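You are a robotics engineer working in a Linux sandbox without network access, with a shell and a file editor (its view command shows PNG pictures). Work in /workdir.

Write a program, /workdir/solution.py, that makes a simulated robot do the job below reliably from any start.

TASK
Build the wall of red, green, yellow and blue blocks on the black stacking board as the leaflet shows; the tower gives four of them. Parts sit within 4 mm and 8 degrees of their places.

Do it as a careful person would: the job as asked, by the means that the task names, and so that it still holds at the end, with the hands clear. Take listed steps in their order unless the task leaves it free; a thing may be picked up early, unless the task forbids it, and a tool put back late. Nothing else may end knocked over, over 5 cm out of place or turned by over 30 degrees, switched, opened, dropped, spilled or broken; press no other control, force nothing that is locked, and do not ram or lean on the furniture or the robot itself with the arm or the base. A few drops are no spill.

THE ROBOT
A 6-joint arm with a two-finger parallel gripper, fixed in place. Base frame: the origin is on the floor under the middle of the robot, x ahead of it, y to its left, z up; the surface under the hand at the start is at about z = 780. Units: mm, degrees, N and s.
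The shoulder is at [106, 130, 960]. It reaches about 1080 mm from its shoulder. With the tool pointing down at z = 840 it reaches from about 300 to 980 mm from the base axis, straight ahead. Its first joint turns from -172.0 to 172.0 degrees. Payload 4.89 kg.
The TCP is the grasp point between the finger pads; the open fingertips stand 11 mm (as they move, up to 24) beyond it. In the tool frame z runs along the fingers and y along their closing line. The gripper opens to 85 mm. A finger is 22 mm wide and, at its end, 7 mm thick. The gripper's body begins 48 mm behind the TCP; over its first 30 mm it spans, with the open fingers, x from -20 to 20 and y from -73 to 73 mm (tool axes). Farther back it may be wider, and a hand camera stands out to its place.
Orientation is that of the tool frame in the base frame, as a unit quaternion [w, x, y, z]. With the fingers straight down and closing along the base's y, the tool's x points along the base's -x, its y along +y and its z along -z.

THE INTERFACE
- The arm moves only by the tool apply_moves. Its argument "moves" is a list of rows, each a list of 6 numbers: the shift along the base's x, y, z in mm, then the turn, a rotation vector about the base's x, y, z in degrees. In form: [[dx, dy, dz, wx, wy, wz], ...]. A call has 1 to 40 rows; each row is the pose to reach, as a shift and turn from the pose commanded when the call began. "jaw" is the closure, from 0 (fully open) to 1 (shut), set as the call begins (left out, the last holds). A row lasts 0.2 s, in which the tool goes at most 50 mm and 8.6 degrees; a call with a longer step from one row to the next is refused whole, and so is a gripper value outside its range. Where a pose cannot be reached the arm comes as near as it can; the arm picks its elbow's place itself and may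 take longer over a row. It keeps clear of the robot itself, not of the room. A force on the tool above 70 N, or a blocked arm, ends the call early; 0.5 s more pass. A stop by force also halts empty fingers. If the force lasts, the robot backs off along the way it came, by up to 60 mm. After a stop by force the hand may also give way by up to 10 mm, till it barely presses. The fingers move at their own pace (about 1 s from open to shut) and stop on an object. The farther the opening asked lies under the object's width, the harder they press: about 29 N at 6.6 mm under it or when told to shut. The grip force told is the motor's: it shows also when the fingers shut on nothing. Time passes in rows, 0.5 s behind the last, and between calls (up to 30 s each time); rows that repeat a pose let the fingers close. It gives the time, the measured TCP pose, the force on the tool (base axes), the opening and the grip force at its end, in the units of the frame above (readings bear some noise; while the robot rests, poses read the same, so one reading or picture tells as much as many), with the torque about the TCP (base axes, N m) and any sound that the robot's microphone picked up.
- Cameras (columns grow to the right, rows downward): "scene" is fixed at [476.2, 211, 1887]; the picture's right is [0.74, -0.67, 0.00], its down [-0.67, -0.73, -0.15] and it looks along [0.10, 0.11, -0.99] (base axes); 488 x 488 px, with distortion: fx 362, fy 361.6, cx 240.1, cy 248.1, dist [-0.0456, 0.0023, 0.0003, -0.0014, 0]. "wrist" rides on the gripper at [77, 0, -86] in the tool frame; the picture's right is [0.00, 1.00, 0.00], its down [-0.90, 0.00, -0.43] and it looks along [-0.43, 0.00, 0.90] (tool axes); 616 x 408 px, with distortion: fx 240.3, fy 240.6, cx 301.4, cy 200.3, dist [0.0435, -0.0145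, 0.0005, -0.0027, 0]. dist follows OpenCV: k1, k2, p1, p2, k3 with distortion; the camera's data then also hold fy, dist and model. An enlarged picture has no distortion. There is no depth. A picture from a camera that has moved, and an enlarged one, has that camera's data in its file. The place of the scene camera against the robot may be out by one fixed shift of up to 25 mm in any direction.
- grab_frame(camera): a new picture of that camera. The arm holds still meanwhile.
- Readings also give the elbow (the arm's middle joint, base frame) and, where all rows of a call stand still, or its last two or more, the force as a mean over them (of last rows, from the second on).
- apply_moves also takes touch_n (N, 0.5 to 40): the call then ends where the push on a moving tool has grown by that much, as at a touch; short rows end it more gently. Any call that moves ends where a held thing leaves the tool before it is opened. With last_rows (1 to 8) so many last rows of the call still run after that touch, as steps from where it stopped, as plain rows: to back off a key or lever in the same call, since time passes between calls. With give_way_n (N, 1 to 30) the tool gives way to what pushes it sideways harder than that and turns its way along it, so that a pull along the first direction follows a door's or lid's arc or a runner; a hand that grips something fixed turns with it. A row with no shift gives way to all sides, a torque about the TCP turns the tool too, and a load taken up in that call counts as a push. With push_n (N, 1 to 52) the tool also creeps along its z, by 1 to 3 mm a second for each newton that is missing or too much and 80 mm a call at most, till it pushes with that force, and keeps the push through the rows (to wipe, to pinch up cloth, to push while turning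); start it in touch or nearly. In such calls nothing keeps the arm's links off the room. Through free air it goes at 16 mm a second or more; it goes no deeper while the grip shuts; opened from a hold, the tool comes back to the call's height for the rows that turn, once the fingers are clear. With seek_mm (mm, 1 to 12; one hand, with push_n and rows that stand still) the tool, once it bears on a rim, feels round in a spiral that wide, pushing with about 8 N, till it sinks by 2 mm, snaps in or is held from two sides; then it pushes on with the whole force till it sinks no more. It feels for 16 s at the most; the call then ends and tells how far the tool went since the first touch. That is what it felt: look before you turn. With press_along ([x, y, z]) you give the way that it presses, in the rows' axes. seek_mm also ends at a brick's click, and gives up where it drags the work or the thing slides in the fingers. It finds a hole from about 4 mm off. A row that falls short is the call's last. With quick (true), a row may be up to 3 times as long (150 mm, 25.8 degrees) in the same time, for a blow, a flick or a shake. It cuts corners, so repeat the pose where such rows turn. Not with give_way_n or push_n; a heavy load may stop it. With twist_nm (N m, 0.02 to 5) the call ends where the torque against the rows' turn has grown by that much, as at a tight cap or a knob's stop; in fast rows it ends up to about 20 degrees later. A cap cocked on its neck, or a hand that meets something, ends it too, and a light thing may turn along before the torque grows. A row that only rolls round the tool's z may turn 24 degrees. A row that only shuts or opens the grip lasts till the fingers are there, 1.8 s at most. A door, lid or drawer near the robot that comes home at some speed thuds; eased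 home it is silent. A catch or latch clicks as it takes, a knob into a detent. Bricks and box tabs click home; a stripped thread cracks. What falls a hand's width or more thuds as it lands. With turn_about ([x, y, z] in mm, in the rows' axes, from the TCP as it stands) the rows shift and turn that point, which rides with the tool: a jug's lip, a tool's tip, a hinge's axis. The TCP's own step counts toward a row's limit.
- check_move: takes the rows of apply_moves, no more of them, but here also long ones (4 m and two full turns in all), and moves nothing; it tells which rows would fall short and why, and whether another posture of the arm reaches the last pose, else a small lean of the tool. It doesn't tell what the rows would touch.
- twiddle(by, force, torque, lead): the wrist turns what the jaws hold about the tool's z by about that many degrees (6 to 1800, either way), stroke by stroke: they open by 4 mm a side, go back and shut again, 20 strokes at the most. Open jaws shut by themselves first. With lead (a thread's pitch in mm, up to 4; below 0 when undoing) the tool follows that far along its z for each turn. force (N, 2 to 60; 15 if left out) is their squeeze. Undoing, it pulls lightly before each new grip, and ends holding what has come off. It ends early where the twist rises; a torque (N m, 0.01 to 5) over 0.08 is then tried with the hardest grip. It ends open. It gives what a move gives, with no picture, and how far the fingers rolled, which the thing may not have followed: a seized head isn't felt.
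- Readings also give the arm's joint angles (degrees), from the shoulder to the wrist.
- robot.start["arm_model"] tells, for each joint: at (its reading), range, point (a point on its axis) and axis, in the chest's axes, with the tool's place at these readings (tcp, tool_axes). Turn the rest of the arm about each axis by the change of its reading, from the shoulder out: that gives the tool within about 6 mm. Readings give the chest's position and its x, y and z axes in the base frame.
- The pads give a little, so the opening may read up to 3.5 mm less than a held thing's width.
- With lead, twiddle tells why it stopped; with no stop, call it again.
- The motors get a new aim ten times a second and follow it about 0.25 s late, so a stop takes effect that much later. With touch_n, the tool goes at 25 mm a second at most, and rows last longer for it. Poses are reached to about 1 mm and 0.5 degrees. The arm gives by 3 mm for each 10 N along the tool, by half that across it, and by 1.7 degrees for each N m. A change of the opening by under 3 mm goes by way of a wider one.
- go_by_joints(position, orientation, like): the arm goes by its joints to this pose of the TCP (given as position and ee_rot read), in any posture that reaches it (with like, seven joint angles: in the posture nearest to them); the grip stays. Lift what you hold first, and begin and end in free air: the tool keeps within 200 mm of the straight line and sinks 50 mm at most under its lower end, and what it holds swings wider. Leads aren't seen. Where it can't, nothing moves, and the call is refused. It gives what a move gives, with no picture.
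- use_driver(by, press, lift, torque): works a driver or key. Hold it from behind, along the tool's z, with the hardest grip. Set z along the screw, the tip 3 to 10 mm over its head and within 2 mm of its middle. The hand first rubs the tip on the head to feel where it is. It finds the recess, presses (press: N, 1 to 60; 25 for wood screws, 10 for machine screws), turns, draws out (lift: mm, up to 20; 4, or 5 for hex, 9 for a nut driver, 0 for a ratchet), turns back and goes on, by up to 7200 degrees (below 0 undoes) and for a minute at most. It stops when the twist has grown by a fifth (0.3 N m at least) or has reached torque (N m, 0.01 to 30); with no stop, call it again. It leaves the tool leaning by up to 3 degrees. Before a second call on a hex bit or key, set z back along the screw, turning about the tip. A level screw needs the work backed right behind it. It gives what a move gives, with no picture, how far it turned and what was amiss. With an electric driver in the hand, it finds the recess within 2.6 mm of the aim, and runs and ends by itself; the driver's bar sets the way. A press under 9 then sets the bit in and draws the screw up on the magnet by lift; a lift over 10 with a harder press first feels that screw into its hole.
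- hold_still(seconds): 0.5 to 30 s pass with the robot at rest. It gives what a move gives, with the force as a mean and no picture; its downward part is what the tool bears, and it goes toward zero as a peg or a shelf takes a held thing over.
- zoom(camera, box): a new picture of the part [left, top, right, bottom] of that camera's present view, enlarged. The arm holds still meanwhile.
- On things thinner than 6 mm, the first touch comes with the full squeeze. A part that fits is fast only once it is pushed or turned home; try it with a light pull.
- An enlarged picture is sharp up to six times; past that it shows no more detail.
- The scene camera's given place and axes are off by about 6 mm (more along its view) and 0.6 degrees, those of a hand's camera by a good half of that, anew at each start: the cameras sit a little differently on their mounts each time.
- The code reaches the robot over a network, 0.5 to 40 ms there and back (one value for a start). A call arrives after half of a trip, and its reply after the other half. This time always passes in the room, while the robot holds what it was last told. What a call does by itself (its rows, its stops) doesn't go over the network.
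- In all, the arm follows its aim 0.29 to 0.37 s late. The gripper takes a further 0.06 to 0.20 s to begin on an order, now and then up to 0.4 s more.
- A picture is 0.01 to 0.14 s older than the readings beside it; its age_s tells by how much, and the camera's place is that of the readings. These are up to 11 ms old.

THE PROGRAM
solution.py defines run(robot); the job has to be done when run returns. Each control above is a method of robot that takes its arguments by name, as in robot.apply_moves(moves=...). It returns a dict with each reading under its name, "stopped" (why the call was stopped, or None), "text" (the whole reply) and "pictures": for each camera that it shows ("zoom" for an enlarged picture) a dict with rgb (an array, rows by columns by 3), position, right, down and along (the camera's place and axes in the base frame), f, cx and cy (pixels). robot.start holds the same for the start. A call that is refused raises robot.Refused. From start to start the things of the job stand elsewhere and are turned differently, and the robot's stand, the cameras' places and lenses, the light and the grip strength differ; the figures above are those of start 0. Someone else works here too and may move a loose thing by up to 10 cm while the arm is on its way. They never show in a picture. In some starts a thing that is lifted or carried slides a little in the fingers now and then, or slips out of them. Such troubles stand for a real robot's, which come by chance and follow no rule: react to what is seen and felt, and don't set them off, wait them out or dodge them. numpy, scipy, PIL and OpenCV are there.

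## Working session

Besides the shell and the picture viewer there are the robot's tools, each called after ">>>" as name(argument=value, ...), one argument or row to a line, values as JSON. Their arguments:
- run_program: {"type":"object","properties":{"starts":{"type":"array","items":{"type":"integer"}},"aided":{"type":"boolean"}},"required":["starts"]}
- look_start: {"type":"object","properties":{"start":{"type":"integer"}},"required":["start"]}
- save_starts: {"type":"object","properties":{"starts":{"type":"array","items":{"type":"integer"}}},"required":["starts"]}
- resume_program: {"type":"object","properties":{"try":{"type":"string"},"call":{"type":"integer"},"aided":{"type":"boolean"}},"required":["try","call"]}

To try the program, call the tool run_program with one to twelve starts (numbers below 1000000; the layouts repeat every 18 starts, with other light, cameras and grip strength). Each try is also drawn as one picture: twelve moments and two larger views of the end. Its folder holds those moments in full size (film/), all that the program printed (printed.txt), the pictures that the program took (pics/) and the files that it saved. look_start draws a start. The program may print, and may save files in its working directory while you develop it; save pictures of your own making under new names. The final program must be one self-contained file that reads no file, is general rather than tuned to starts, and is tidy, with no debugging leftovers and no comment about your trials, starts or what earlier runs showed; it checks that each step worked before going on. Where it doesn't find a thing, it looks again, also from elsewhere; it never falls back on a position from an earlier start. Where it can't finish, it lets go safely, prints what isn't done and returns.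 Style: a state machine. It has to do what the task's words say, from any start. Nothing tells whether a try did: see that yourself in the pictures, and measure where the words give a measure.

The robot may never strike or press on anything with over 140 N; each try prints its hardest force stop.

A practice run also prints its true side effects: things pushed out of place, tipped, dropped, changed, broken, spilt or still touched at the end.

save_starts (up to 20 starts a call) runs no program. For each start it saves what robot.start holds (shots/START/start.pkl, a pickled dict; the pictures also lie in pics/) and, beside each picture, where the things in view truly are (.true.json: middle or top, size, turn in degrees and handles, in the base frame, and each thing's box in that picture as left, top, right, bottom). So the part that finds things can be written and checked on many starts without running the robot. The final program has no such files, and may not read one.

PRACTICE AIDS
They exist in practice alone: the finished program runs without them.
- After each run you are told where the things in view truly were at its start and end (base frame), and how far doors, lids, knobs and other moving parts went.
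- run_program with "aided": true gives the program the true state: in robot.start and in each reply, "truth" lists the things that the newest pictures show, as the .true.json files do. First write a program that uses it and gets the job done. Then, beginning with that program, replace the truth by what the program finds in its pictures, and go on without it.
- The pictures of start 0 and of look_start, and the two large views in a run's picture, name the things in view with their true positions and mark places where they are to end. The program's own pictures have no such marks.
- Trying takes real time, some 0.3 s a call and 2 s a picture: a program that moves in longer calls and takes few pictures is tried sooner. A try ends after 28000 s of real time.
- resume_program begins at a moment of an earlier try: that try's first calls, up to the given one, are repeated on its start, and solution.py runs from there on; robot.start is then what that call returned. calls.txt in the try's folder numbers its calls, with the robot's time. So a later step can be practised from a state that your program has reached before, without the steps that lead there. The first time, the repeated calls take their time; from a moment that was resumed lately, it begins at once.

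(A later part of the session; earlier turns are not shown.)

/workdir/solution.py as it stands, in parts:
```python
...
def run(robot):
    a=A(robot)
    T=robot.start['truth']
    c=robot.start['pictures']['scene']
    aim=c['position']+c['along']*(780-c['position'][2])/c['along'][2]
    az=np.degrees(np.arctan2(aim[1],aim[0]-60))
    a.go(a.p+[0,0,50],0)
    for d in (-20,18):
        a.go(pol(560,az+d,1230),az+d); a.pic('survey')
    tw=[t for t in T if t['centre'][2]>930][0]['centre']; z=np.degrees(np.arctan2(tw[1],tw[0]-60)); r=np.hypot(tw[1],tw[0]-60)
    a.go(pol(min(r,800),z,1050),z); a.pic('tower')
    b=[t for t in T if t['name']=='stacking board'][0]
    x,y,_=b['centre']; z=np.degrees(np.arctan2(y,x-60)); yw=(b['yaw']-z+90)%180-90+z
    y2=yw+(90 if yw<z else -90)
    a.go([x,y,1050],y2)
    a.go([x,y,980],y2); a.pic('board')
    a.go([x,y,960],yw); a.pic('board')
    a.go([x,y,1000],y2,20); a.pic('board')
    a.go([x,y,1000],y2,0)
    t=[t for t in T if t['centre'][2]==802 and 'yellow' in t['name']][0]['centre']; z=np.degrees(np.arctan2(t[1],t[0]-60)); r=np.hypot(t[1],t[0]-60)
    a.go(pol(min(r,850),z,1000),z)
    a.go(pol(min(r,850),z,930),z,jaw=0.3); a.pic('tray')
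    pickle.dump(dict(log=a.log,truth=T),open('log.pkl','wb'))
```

View /workdir/tmp/a.png

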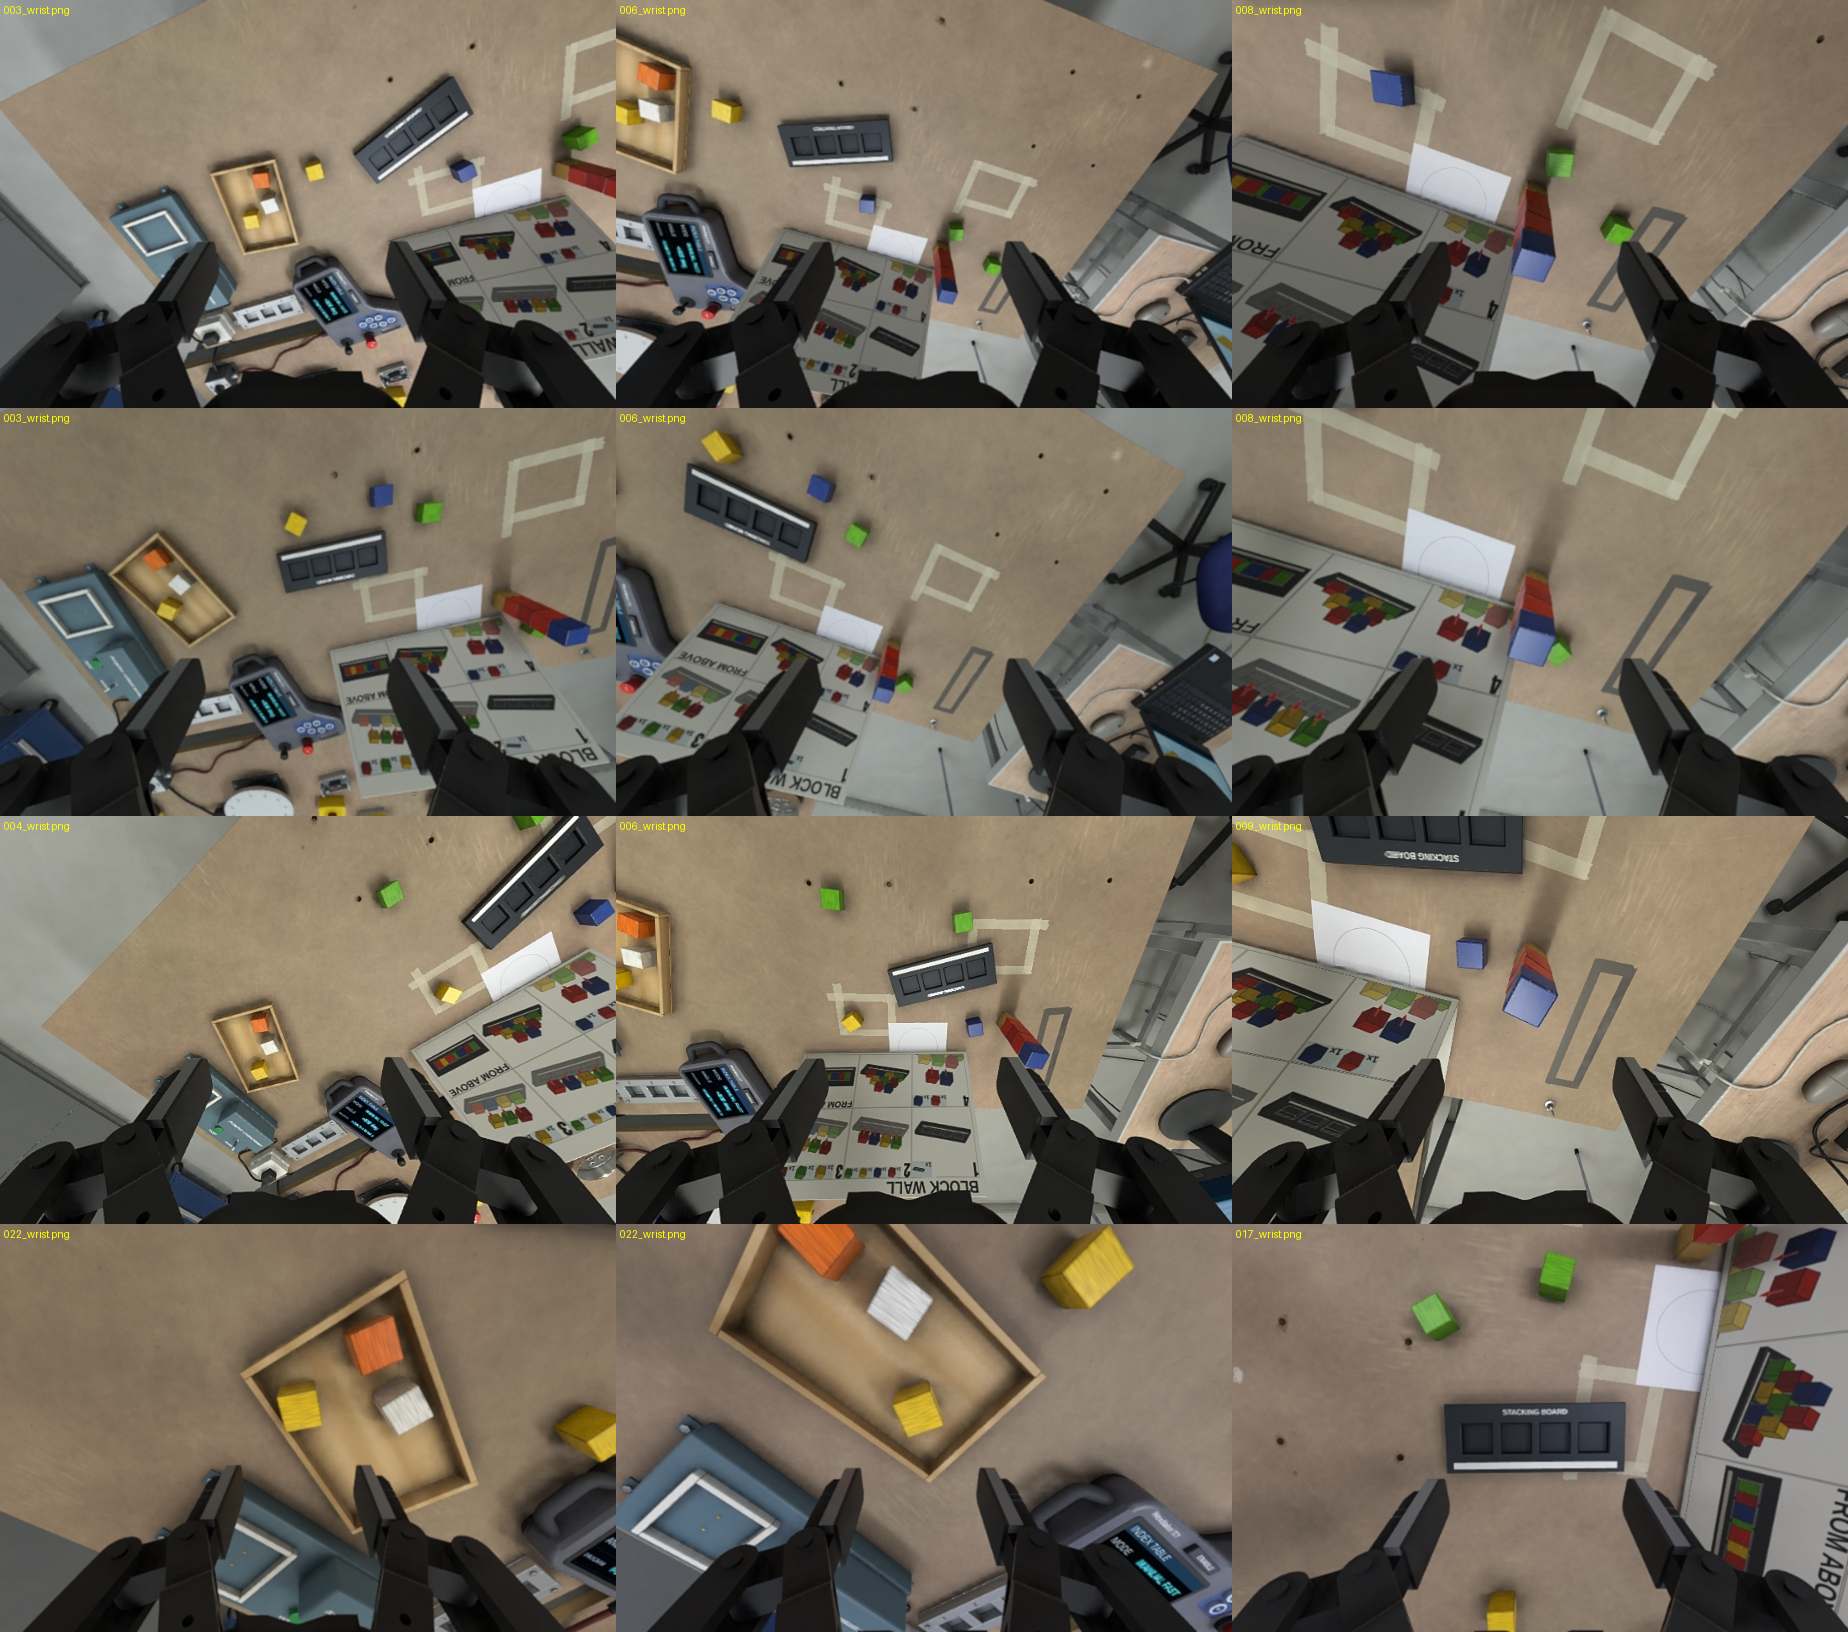

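```bash
cd /workdir
cat > dev.py <<'E'
import pickle,glob,numpy as np,cv2
from PIL import Image
def load(s):
    return pickle.load(open(f'runs/00{6 if s<9 else 7}_start{s}/log.pkl','rb'))
def start(s): return pickle.load(open(f'shots/{s}/start.pkl','rb'))
def project(c,P):
    d=P-c['position']; z=d@c['along']; x=d@c['right']/z; y=d@c['down']/z
    if 'dist' in c:
        k1,k2,p1,p2,k3=c['dist']; r2=x*x+y*y; g=1+k1*r2+k2*r2**2+k3*r2**3
        x,y=x*g+2*p1*x*y+p2*(r2+2*x*x), y*g+p1*(r2+2*y*y)+2*p2*x*y
    return np.stack([c['cx']+c['f']*x,c['cy']+c.get('fy',c['f'])*y],-1)
def hit(c,uv,z):
    K=np.array([[c['f'],0,c['cx']],[0,c.get('fy',c['f']),c['cy']],[0,0,1]])
    n=cv2.undistortPoints(np.array([[uv]],float),K,c.get('dist',np.zeros(5)))[0,0]
    d=c['along']+n[0]*c['right']+n[1]*c['down']
    return c['position']+d*(z-c['position'][2])/d[2]
def truth(s):
    D=load(s); T=list(D['truth'])
    for e in D['log']:
        for t in e['truth']:
            if not any(t['name']==u['name'] and np.allclose(t['centre'],u['centre'],atol=3) for u in T): T.append(t)
    return T
E
python3 - <<'E'
from dev import *
L=pickle.load(open('runs/005_start10/log.pkl','rb'))
c=L[1]['pictures']['wrist']
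R=np.array([[1,-1],[1,1]])/2**.5
for uv,z in (((273,216),780),((431,216),780),((264,353),1046)):
    p=hit(c,uv,z); print(p,R@(p[:2]-[637,746]))
for s in range(18):
    print(s,[(t['centre'],t['size'],t['yaw'],t.get('foot_top_z')) for t in truth(s) if 'leaflet' in t['name']],[(t['centre']) for t in truth(s) if 'enabling' in t['name']])
print([t for t in truth(7) if 'pendant' in t['name'] or 'tester' in t['name']])
E
```

```text
[719.87667975 530.38860404 780.        ] [211.06294243 -93.85761793]
[427.40715238 824.38558389 780.        ] [-203.63150176  -92.77754592]
[ 817.38033979  635.66463481 1046.        ] [205.56704639  49.52927652]
0 [([824.0, 652.0, 913.0], [420.0, 193.0, 265.0], -45.0, [780.0, 1046.0])] []
1 [([748.0, 571.0, 913.0], [420.0, 193.0, 265.0], -45.0, [780.0, 1046.0])] [[983.0, 333.0, 835.0]]
2 [([713.0, 677.0, 913.0], [420.0, 193.0, 265.0], -45.0, [780.0, 1046.0])] []
3 [([748.0, 713.0, 913.0], [420.0, 193.0, 265.0], -45.0, [780.0, 1046.0])] [[983.0, 474.0, 835.0]]
4 [([713.0, 606.0, 913.0], [420.0, 193.0, 265.0], -45.0, [780.0, 1046.0])] [[948.0, 368.0, 835.0]]
5 [([642.0, 677.0, 913.0], [420.0, 193.0, 265.0], -45.0, [780.0, 1046.0])] [[877.0, 438.0, 835.0]]
6 [([642.0, 677.0, 913.0], [420.0, 193.0, 265.0], -45.0, [780.0, 1046.0])] [[877.0, 438.0, 835.0]]
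7 [([677.0, 642.0, 913.0], [420.0, 193.0, 265.0], -45.0, [780.0, 1046.0])] [[912.0, 403.0, 835.0]]
8 [([697.0, 598.0, 913.0], [420.0, 193.0, 265.0], -43.0, [780.0, 1046.0])] [[948.0, 368.0, 835.0]]
9 [([670.0, 782.0, 913.0], [420.0, 193.0, 265.0], -47.0, [780.0, 1046.0])] [[912.0, 544.0, 835.0]]
10 [([637.0, 746.0, 913.0], [420.0, 193.0, 265.0], -45.0, [780.0, 1046.0])] [[877.0, 509.0, 835.0]]
11 [([713.0, 606.0, 913.0], [420.0, 193.0, 265.0], -45.0, [780.0, 1046.0])] [[948.0, 368.0, 835.0]]
12 [([678.0, 713.0, 913.0], [420.0, 193.0, 265.0], -45.0, [780.0, 1046.0])] [[912.0, 474.0, 835.0]]
13 [([774.0, 609.0, 913.0], [420.0, 193.0, 265.0], -45.0, [780.0, 1046.0])] [[1018.0, 368.0, 835.0]]
14 [([741.0, 642.0, 913.0], [420.0, 193.0, 265.0], -44.0, [780.0, 1046.0])] [[983.0, 403.0, 835.0]]
15 [([784.0, 677.0, 913.0], [420.0, 193.0, 265.0], -45.0, [780.0, 1046.0])] [[1018.0, 438.0, 835.0]]
16 [([783.0, 677.0, 913.0], [420.0, 193.0, 265.0], -45.0, [780.0, 1046.0])] [[1018.0, 439.0, 835.0]]
17 [([768.0, 597.0, 913.0], [420.0, 193.0, 265.0], -44.0, [780.0, 1046.0])] [[1018.0, 368.0, 835.0]]
[{'name': 'tester power switch', 'centre': [1112.0, -16.0, 825.0], 'handles': [[1114.0, -18.0, 831.0]], 'moves': 'turns', 'axis': [-0.71, -0.71, 0.0], 'pivot': [1109.0, -13.0, 810.0], 'now': -18.0, 'shut_open': [-18.0, 18.0]}, {'name': 'pendant enabling bar', 'centre': [912.0, 403.0, 835.0], 'handles': [[912.0, 403.0, 838.0]], 'moves': 'slides', 'axis': [0.0, 0.0, -1.0], 'now': -0.0, 'shut_open': [0.0, 2.0]}, {'name': 'teach pendant', 'centre': [950.0, 388.0, 806.0], 'size': [351.0, 253.0, 52.0], 'yaw': 55.0, 'tilt': 0, 'foot_top_z': [780.0, 832.0]}]
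```

```bash
cd /workdir
cat > leaf.py <<'E'
from dev import *
out=[]
for s in range(18):
    t=[t for t in truth(s) if 'leaflet' in t['name']][0]
    a=np.radians(t['yaw']); ex=np.array([np.cos(a),np.sin(a),0]); ey=np.array([-np.sin(a),np.cos(a),0]); o=np.array([*t['centre'][:2],780])
    U,V=np.meshgrid(np.arange(-220,220.),np.arange(307,-10,-1.))
    P=o+U[...,None]*ex+(-95+V[...,None]*137/297)*ey+V[...,None]*265/297*np.array([0,0,1])
    row=[]
    for c in (start(s)['pictures']['scene'],):
        uv=project(c,P).astype(np.float32)
        row.append(cv2.remap(c['rgb'],uv[...,0],uv[...,1],cv2.INTER_CUBIC))
    out.append(row[0])
for s in (13,4):
    t=[t for t in truth(s) if 'leaflet' in t['name']][0]
    a=np.radians(t['yaw']); ex=np.array([np.cos(a),np.sin(a),0]); ey=np.array([-np.sin(a),np.cos(a),0]); o=np.array([*t['centre'][:2],780])
    P=o+U[...,None]*ex+(-95+V[...,None]*137/297)*ey+V[...,None]*265/297*np.array([0,0,1])
    c=load(s)['log'][1]['pic']
    uv=project(c,P).astype(np.float32)
    out.append(cv2.remap(c['rgb'],uv[...,0],uv[...,1],cv2.INTER_CUBIC))
Image.fromarray(np.vstack([np.hstack(out[i:i+4]) for i in range(0,20,4)])).save('tmp/a.png')
E
python3 leaf.py
```

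```text
(no output)
```

View /workdir/tmp/a.png

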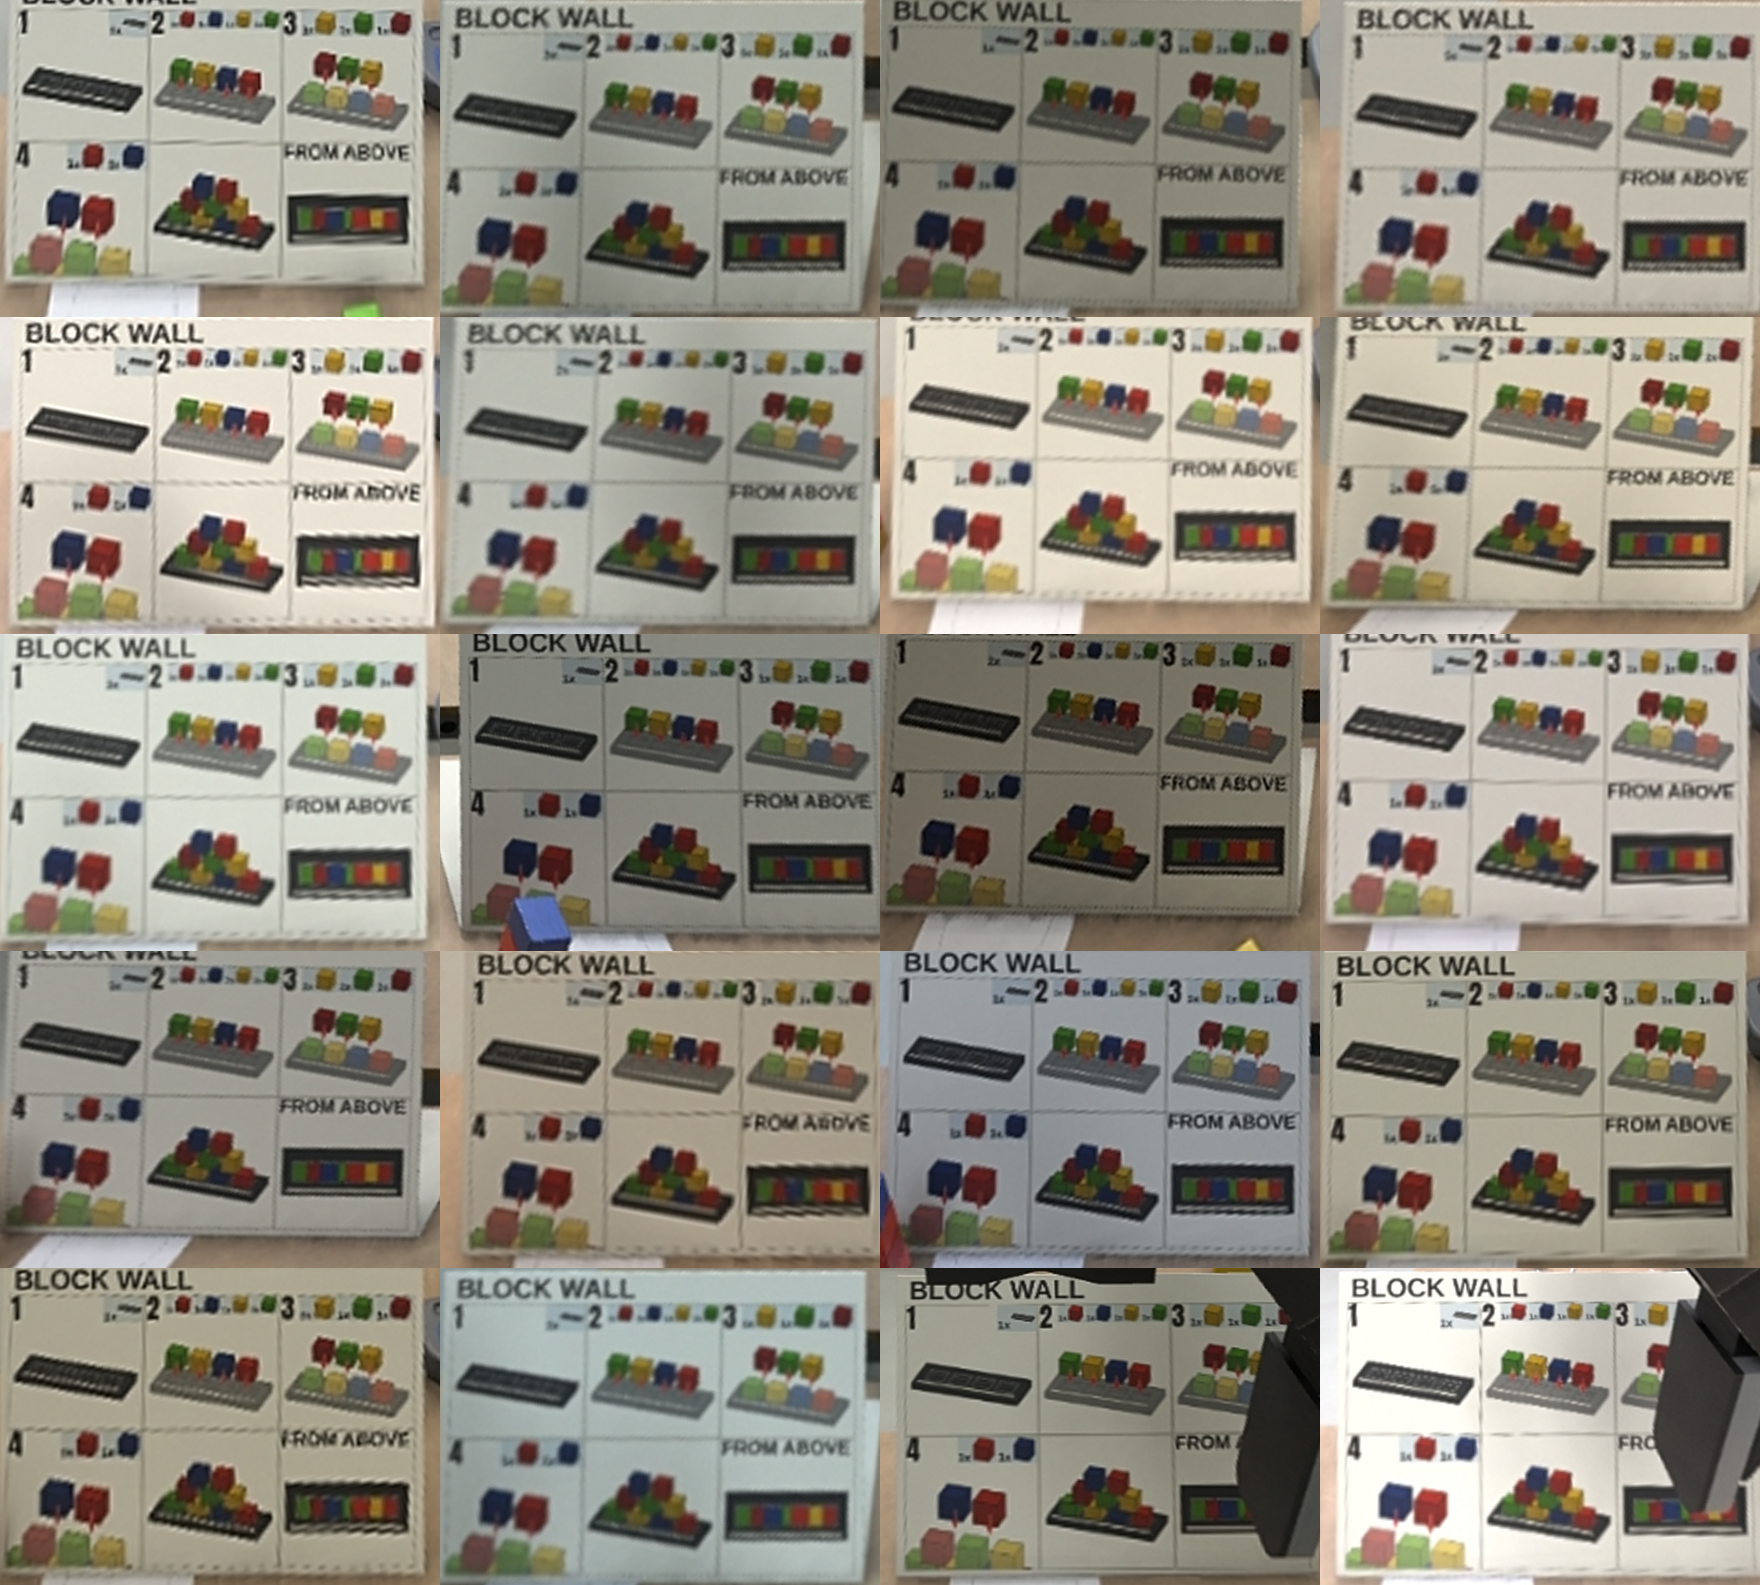

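```bash
cd /workdir
cat > col.py <<'E'
from dev import *
def table(rgb):
    a=rgb[:240].reshape(-1,3).astype(float)+1
    m=(a[:,0]>a[:,2]*1.12)&(a[:,0]>a[:,1])&(a[:,0]<a[:,2]*2)
    return np.median(a[m],0)
S={}
cols=dict(red=(255,0,0),green=(0,160,0),blue=(0,0,255),yellow=(230,200,0),orange=(255,120,0),plain=(120,60,0),white=(0,200,200),block=(200,0,200),stacking=(0,0,0),table=(128,128,128))
rng=np.random.default_rng(0)
for s in range(18):
    D=load(s); T=truth(s)
    t0=table(D['log'][1]['pic']['rgb'])
    print(s,t0,np.round(t0/t0[1],2),[int(table(e['pic']['rgb'])[1]) for e in D['log']])
    for e in D['log'][2:]:
        c=e['pic']; im=c['rgb']*(np.array([160,138,114])/t0)
        lab=np.zeros(im.shape[:2],np.int32); names=['table']
        TT=[t for t in T if 'size' in t and t['name'].split()[0] in cols and 'leaflet' not in t['name']]
        TT+=[t for t in T if 'leaflet' in t['name']]
        for t in sorted(TT,key=lambda t:(t['size'][0]<50,-np.linalg.norm(c['position']-t['centre']))):
            a=np.radians(t['yaw']); R=np.array([[np.cos(a),-np.sin(a),0],[np.sin(a),np.cos(a),0],[0,0,1]])
            P=np.array([[i,j,k] for i in(-1,1) for j in(-1,1) for k in(-1,1)])*np.array(t['size'])/2@R.T+t['centre']
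            d=P-c['position']
            if (d@c['along']/np.linalg.norm(d,axis=1)<0.55).any(): continue
            names.append('x' if 'leaflet' in t['name'] else t['name'].split()[0])
            cv2.fillConvexPoly(lab,cv2.convexHull(project(c,P).astype(np.int32)),len(names)-1)
        for i,n in enumerate(names):
            if n=='x': continue
            m=cv2.erode((lab==i).astype(np.uint8),np.ones((15,15)))>0; m[235:]=0
            if n=='table': m[150:]=0; m[:,:150]=0; m[:,450:]=0
            p=im[m]
            if len(p): S.setdefault(n,[]).append(p[rng.integers(len(p),size=150)])
img=np.full((1000,1500,3),255,np.uint8)
for n in ('table','block','stacking','plain','white','orange','red','green','blue','yellow'):
    p=np.vstack(S[n]).astype(np.float32)
    h=cv2.cvtColor(p[None]/255,cv2.COLOR_RGB2HSV)[0]
    H=(h[:,0]+30)%360
    X=np.where(H<100,H*9,900+(H-100)*2.3).astype(int)
    img[np.clip((499-h[:,1]*499).astype(int),0,499),X]=cols[n]
    img[np.clip((999-h[:,1]*h[:,2]*499).astype(int),500,999),X]=cols[n]
for H in list(range(0,100,10))+list(range(100,360,20)):
    X=int(H*9 if H<100 else 900+(H-100)*2.3); cv2.putText(img,str(H-30),(X,505),0,.4,(0,0,0)); img[::4,X]=180
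for y in range(0,1000,50): img[y,::4]=150
Image.fromarray(img).save('tmp/a.png')
E
python3 col.py
```

```text
0 [167. 141. 115.] [1.18 1.   0.82] [146, 141, 145, 144, 138, 144, 142]
1 [138. 123. 102.] [1.12 1.   0.83] [117, 123, 112, 120, 122, 117, 109]
2 [156. 134. 106.] [1.16 1.   0.79] [141, 134, 138, 128, 140, 124, 144]
3 [171. 153. 125.] [1.12 1.   0.82] [142, 153, 150, 135, 136, 143, 152]
4 [220. 193. 167.] [1.14 1.   0.87] [180, 193, 196, 190, 177, 191, 173]
5 [149. 120.  92.] [1.24 1.   0.77] [129, 120, 125, 122, 131, 132, 120]
6 [175. 150. 121.] [1.17 1.   0.81] [141, 150, 159, 141, 133, 148, 128]
7 [174. 149. 119.] [1.17 1.   0.8 ] [160, 149, 167, 155, 143, 145, 144]
8 [242. 215. 180.] [1.13 1.   0.84] [215, 215, 244, 212, 193, 193, 198]
9 [149. 134. 114.] [1.11 1.   0.85] [140, 134, 127, 143, 141, 135, 130]
10 [141. 120.  95.] [1.18 1.   0.79] [128, 120, 117, 115, 113, 116, 130]
11 [146. 127. 104.] [1.15 1.   0.82] [131, 127, 125, 133, 118, 123, 115]
12 [138. 126. 105.] [1.1  1.   0.83] [119, 126, 130, 125, 118, 118, 124]
13 [156. 138. 110.] [1.13 1.   0.8 ] [141, 138, 143, 141, 137, 121, 145]
14 [148. 131. 116.] [1.13 1.   0.89] [127, 131, 133, 127, 134, 121, 122]
15 [128. 117.  94.] [1.09 1.   0.8 ] [121, 117, 119, 113, 116, 129, 113]
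16 [155. 132.  99.] [1.17 1.   0.75] [121, 132, 134, 132, 127, 134, 128]
17 [157. 142. 122.] [1.11 1.   0.86] [128, 142, 128, 115, 110, 126, 127]
```

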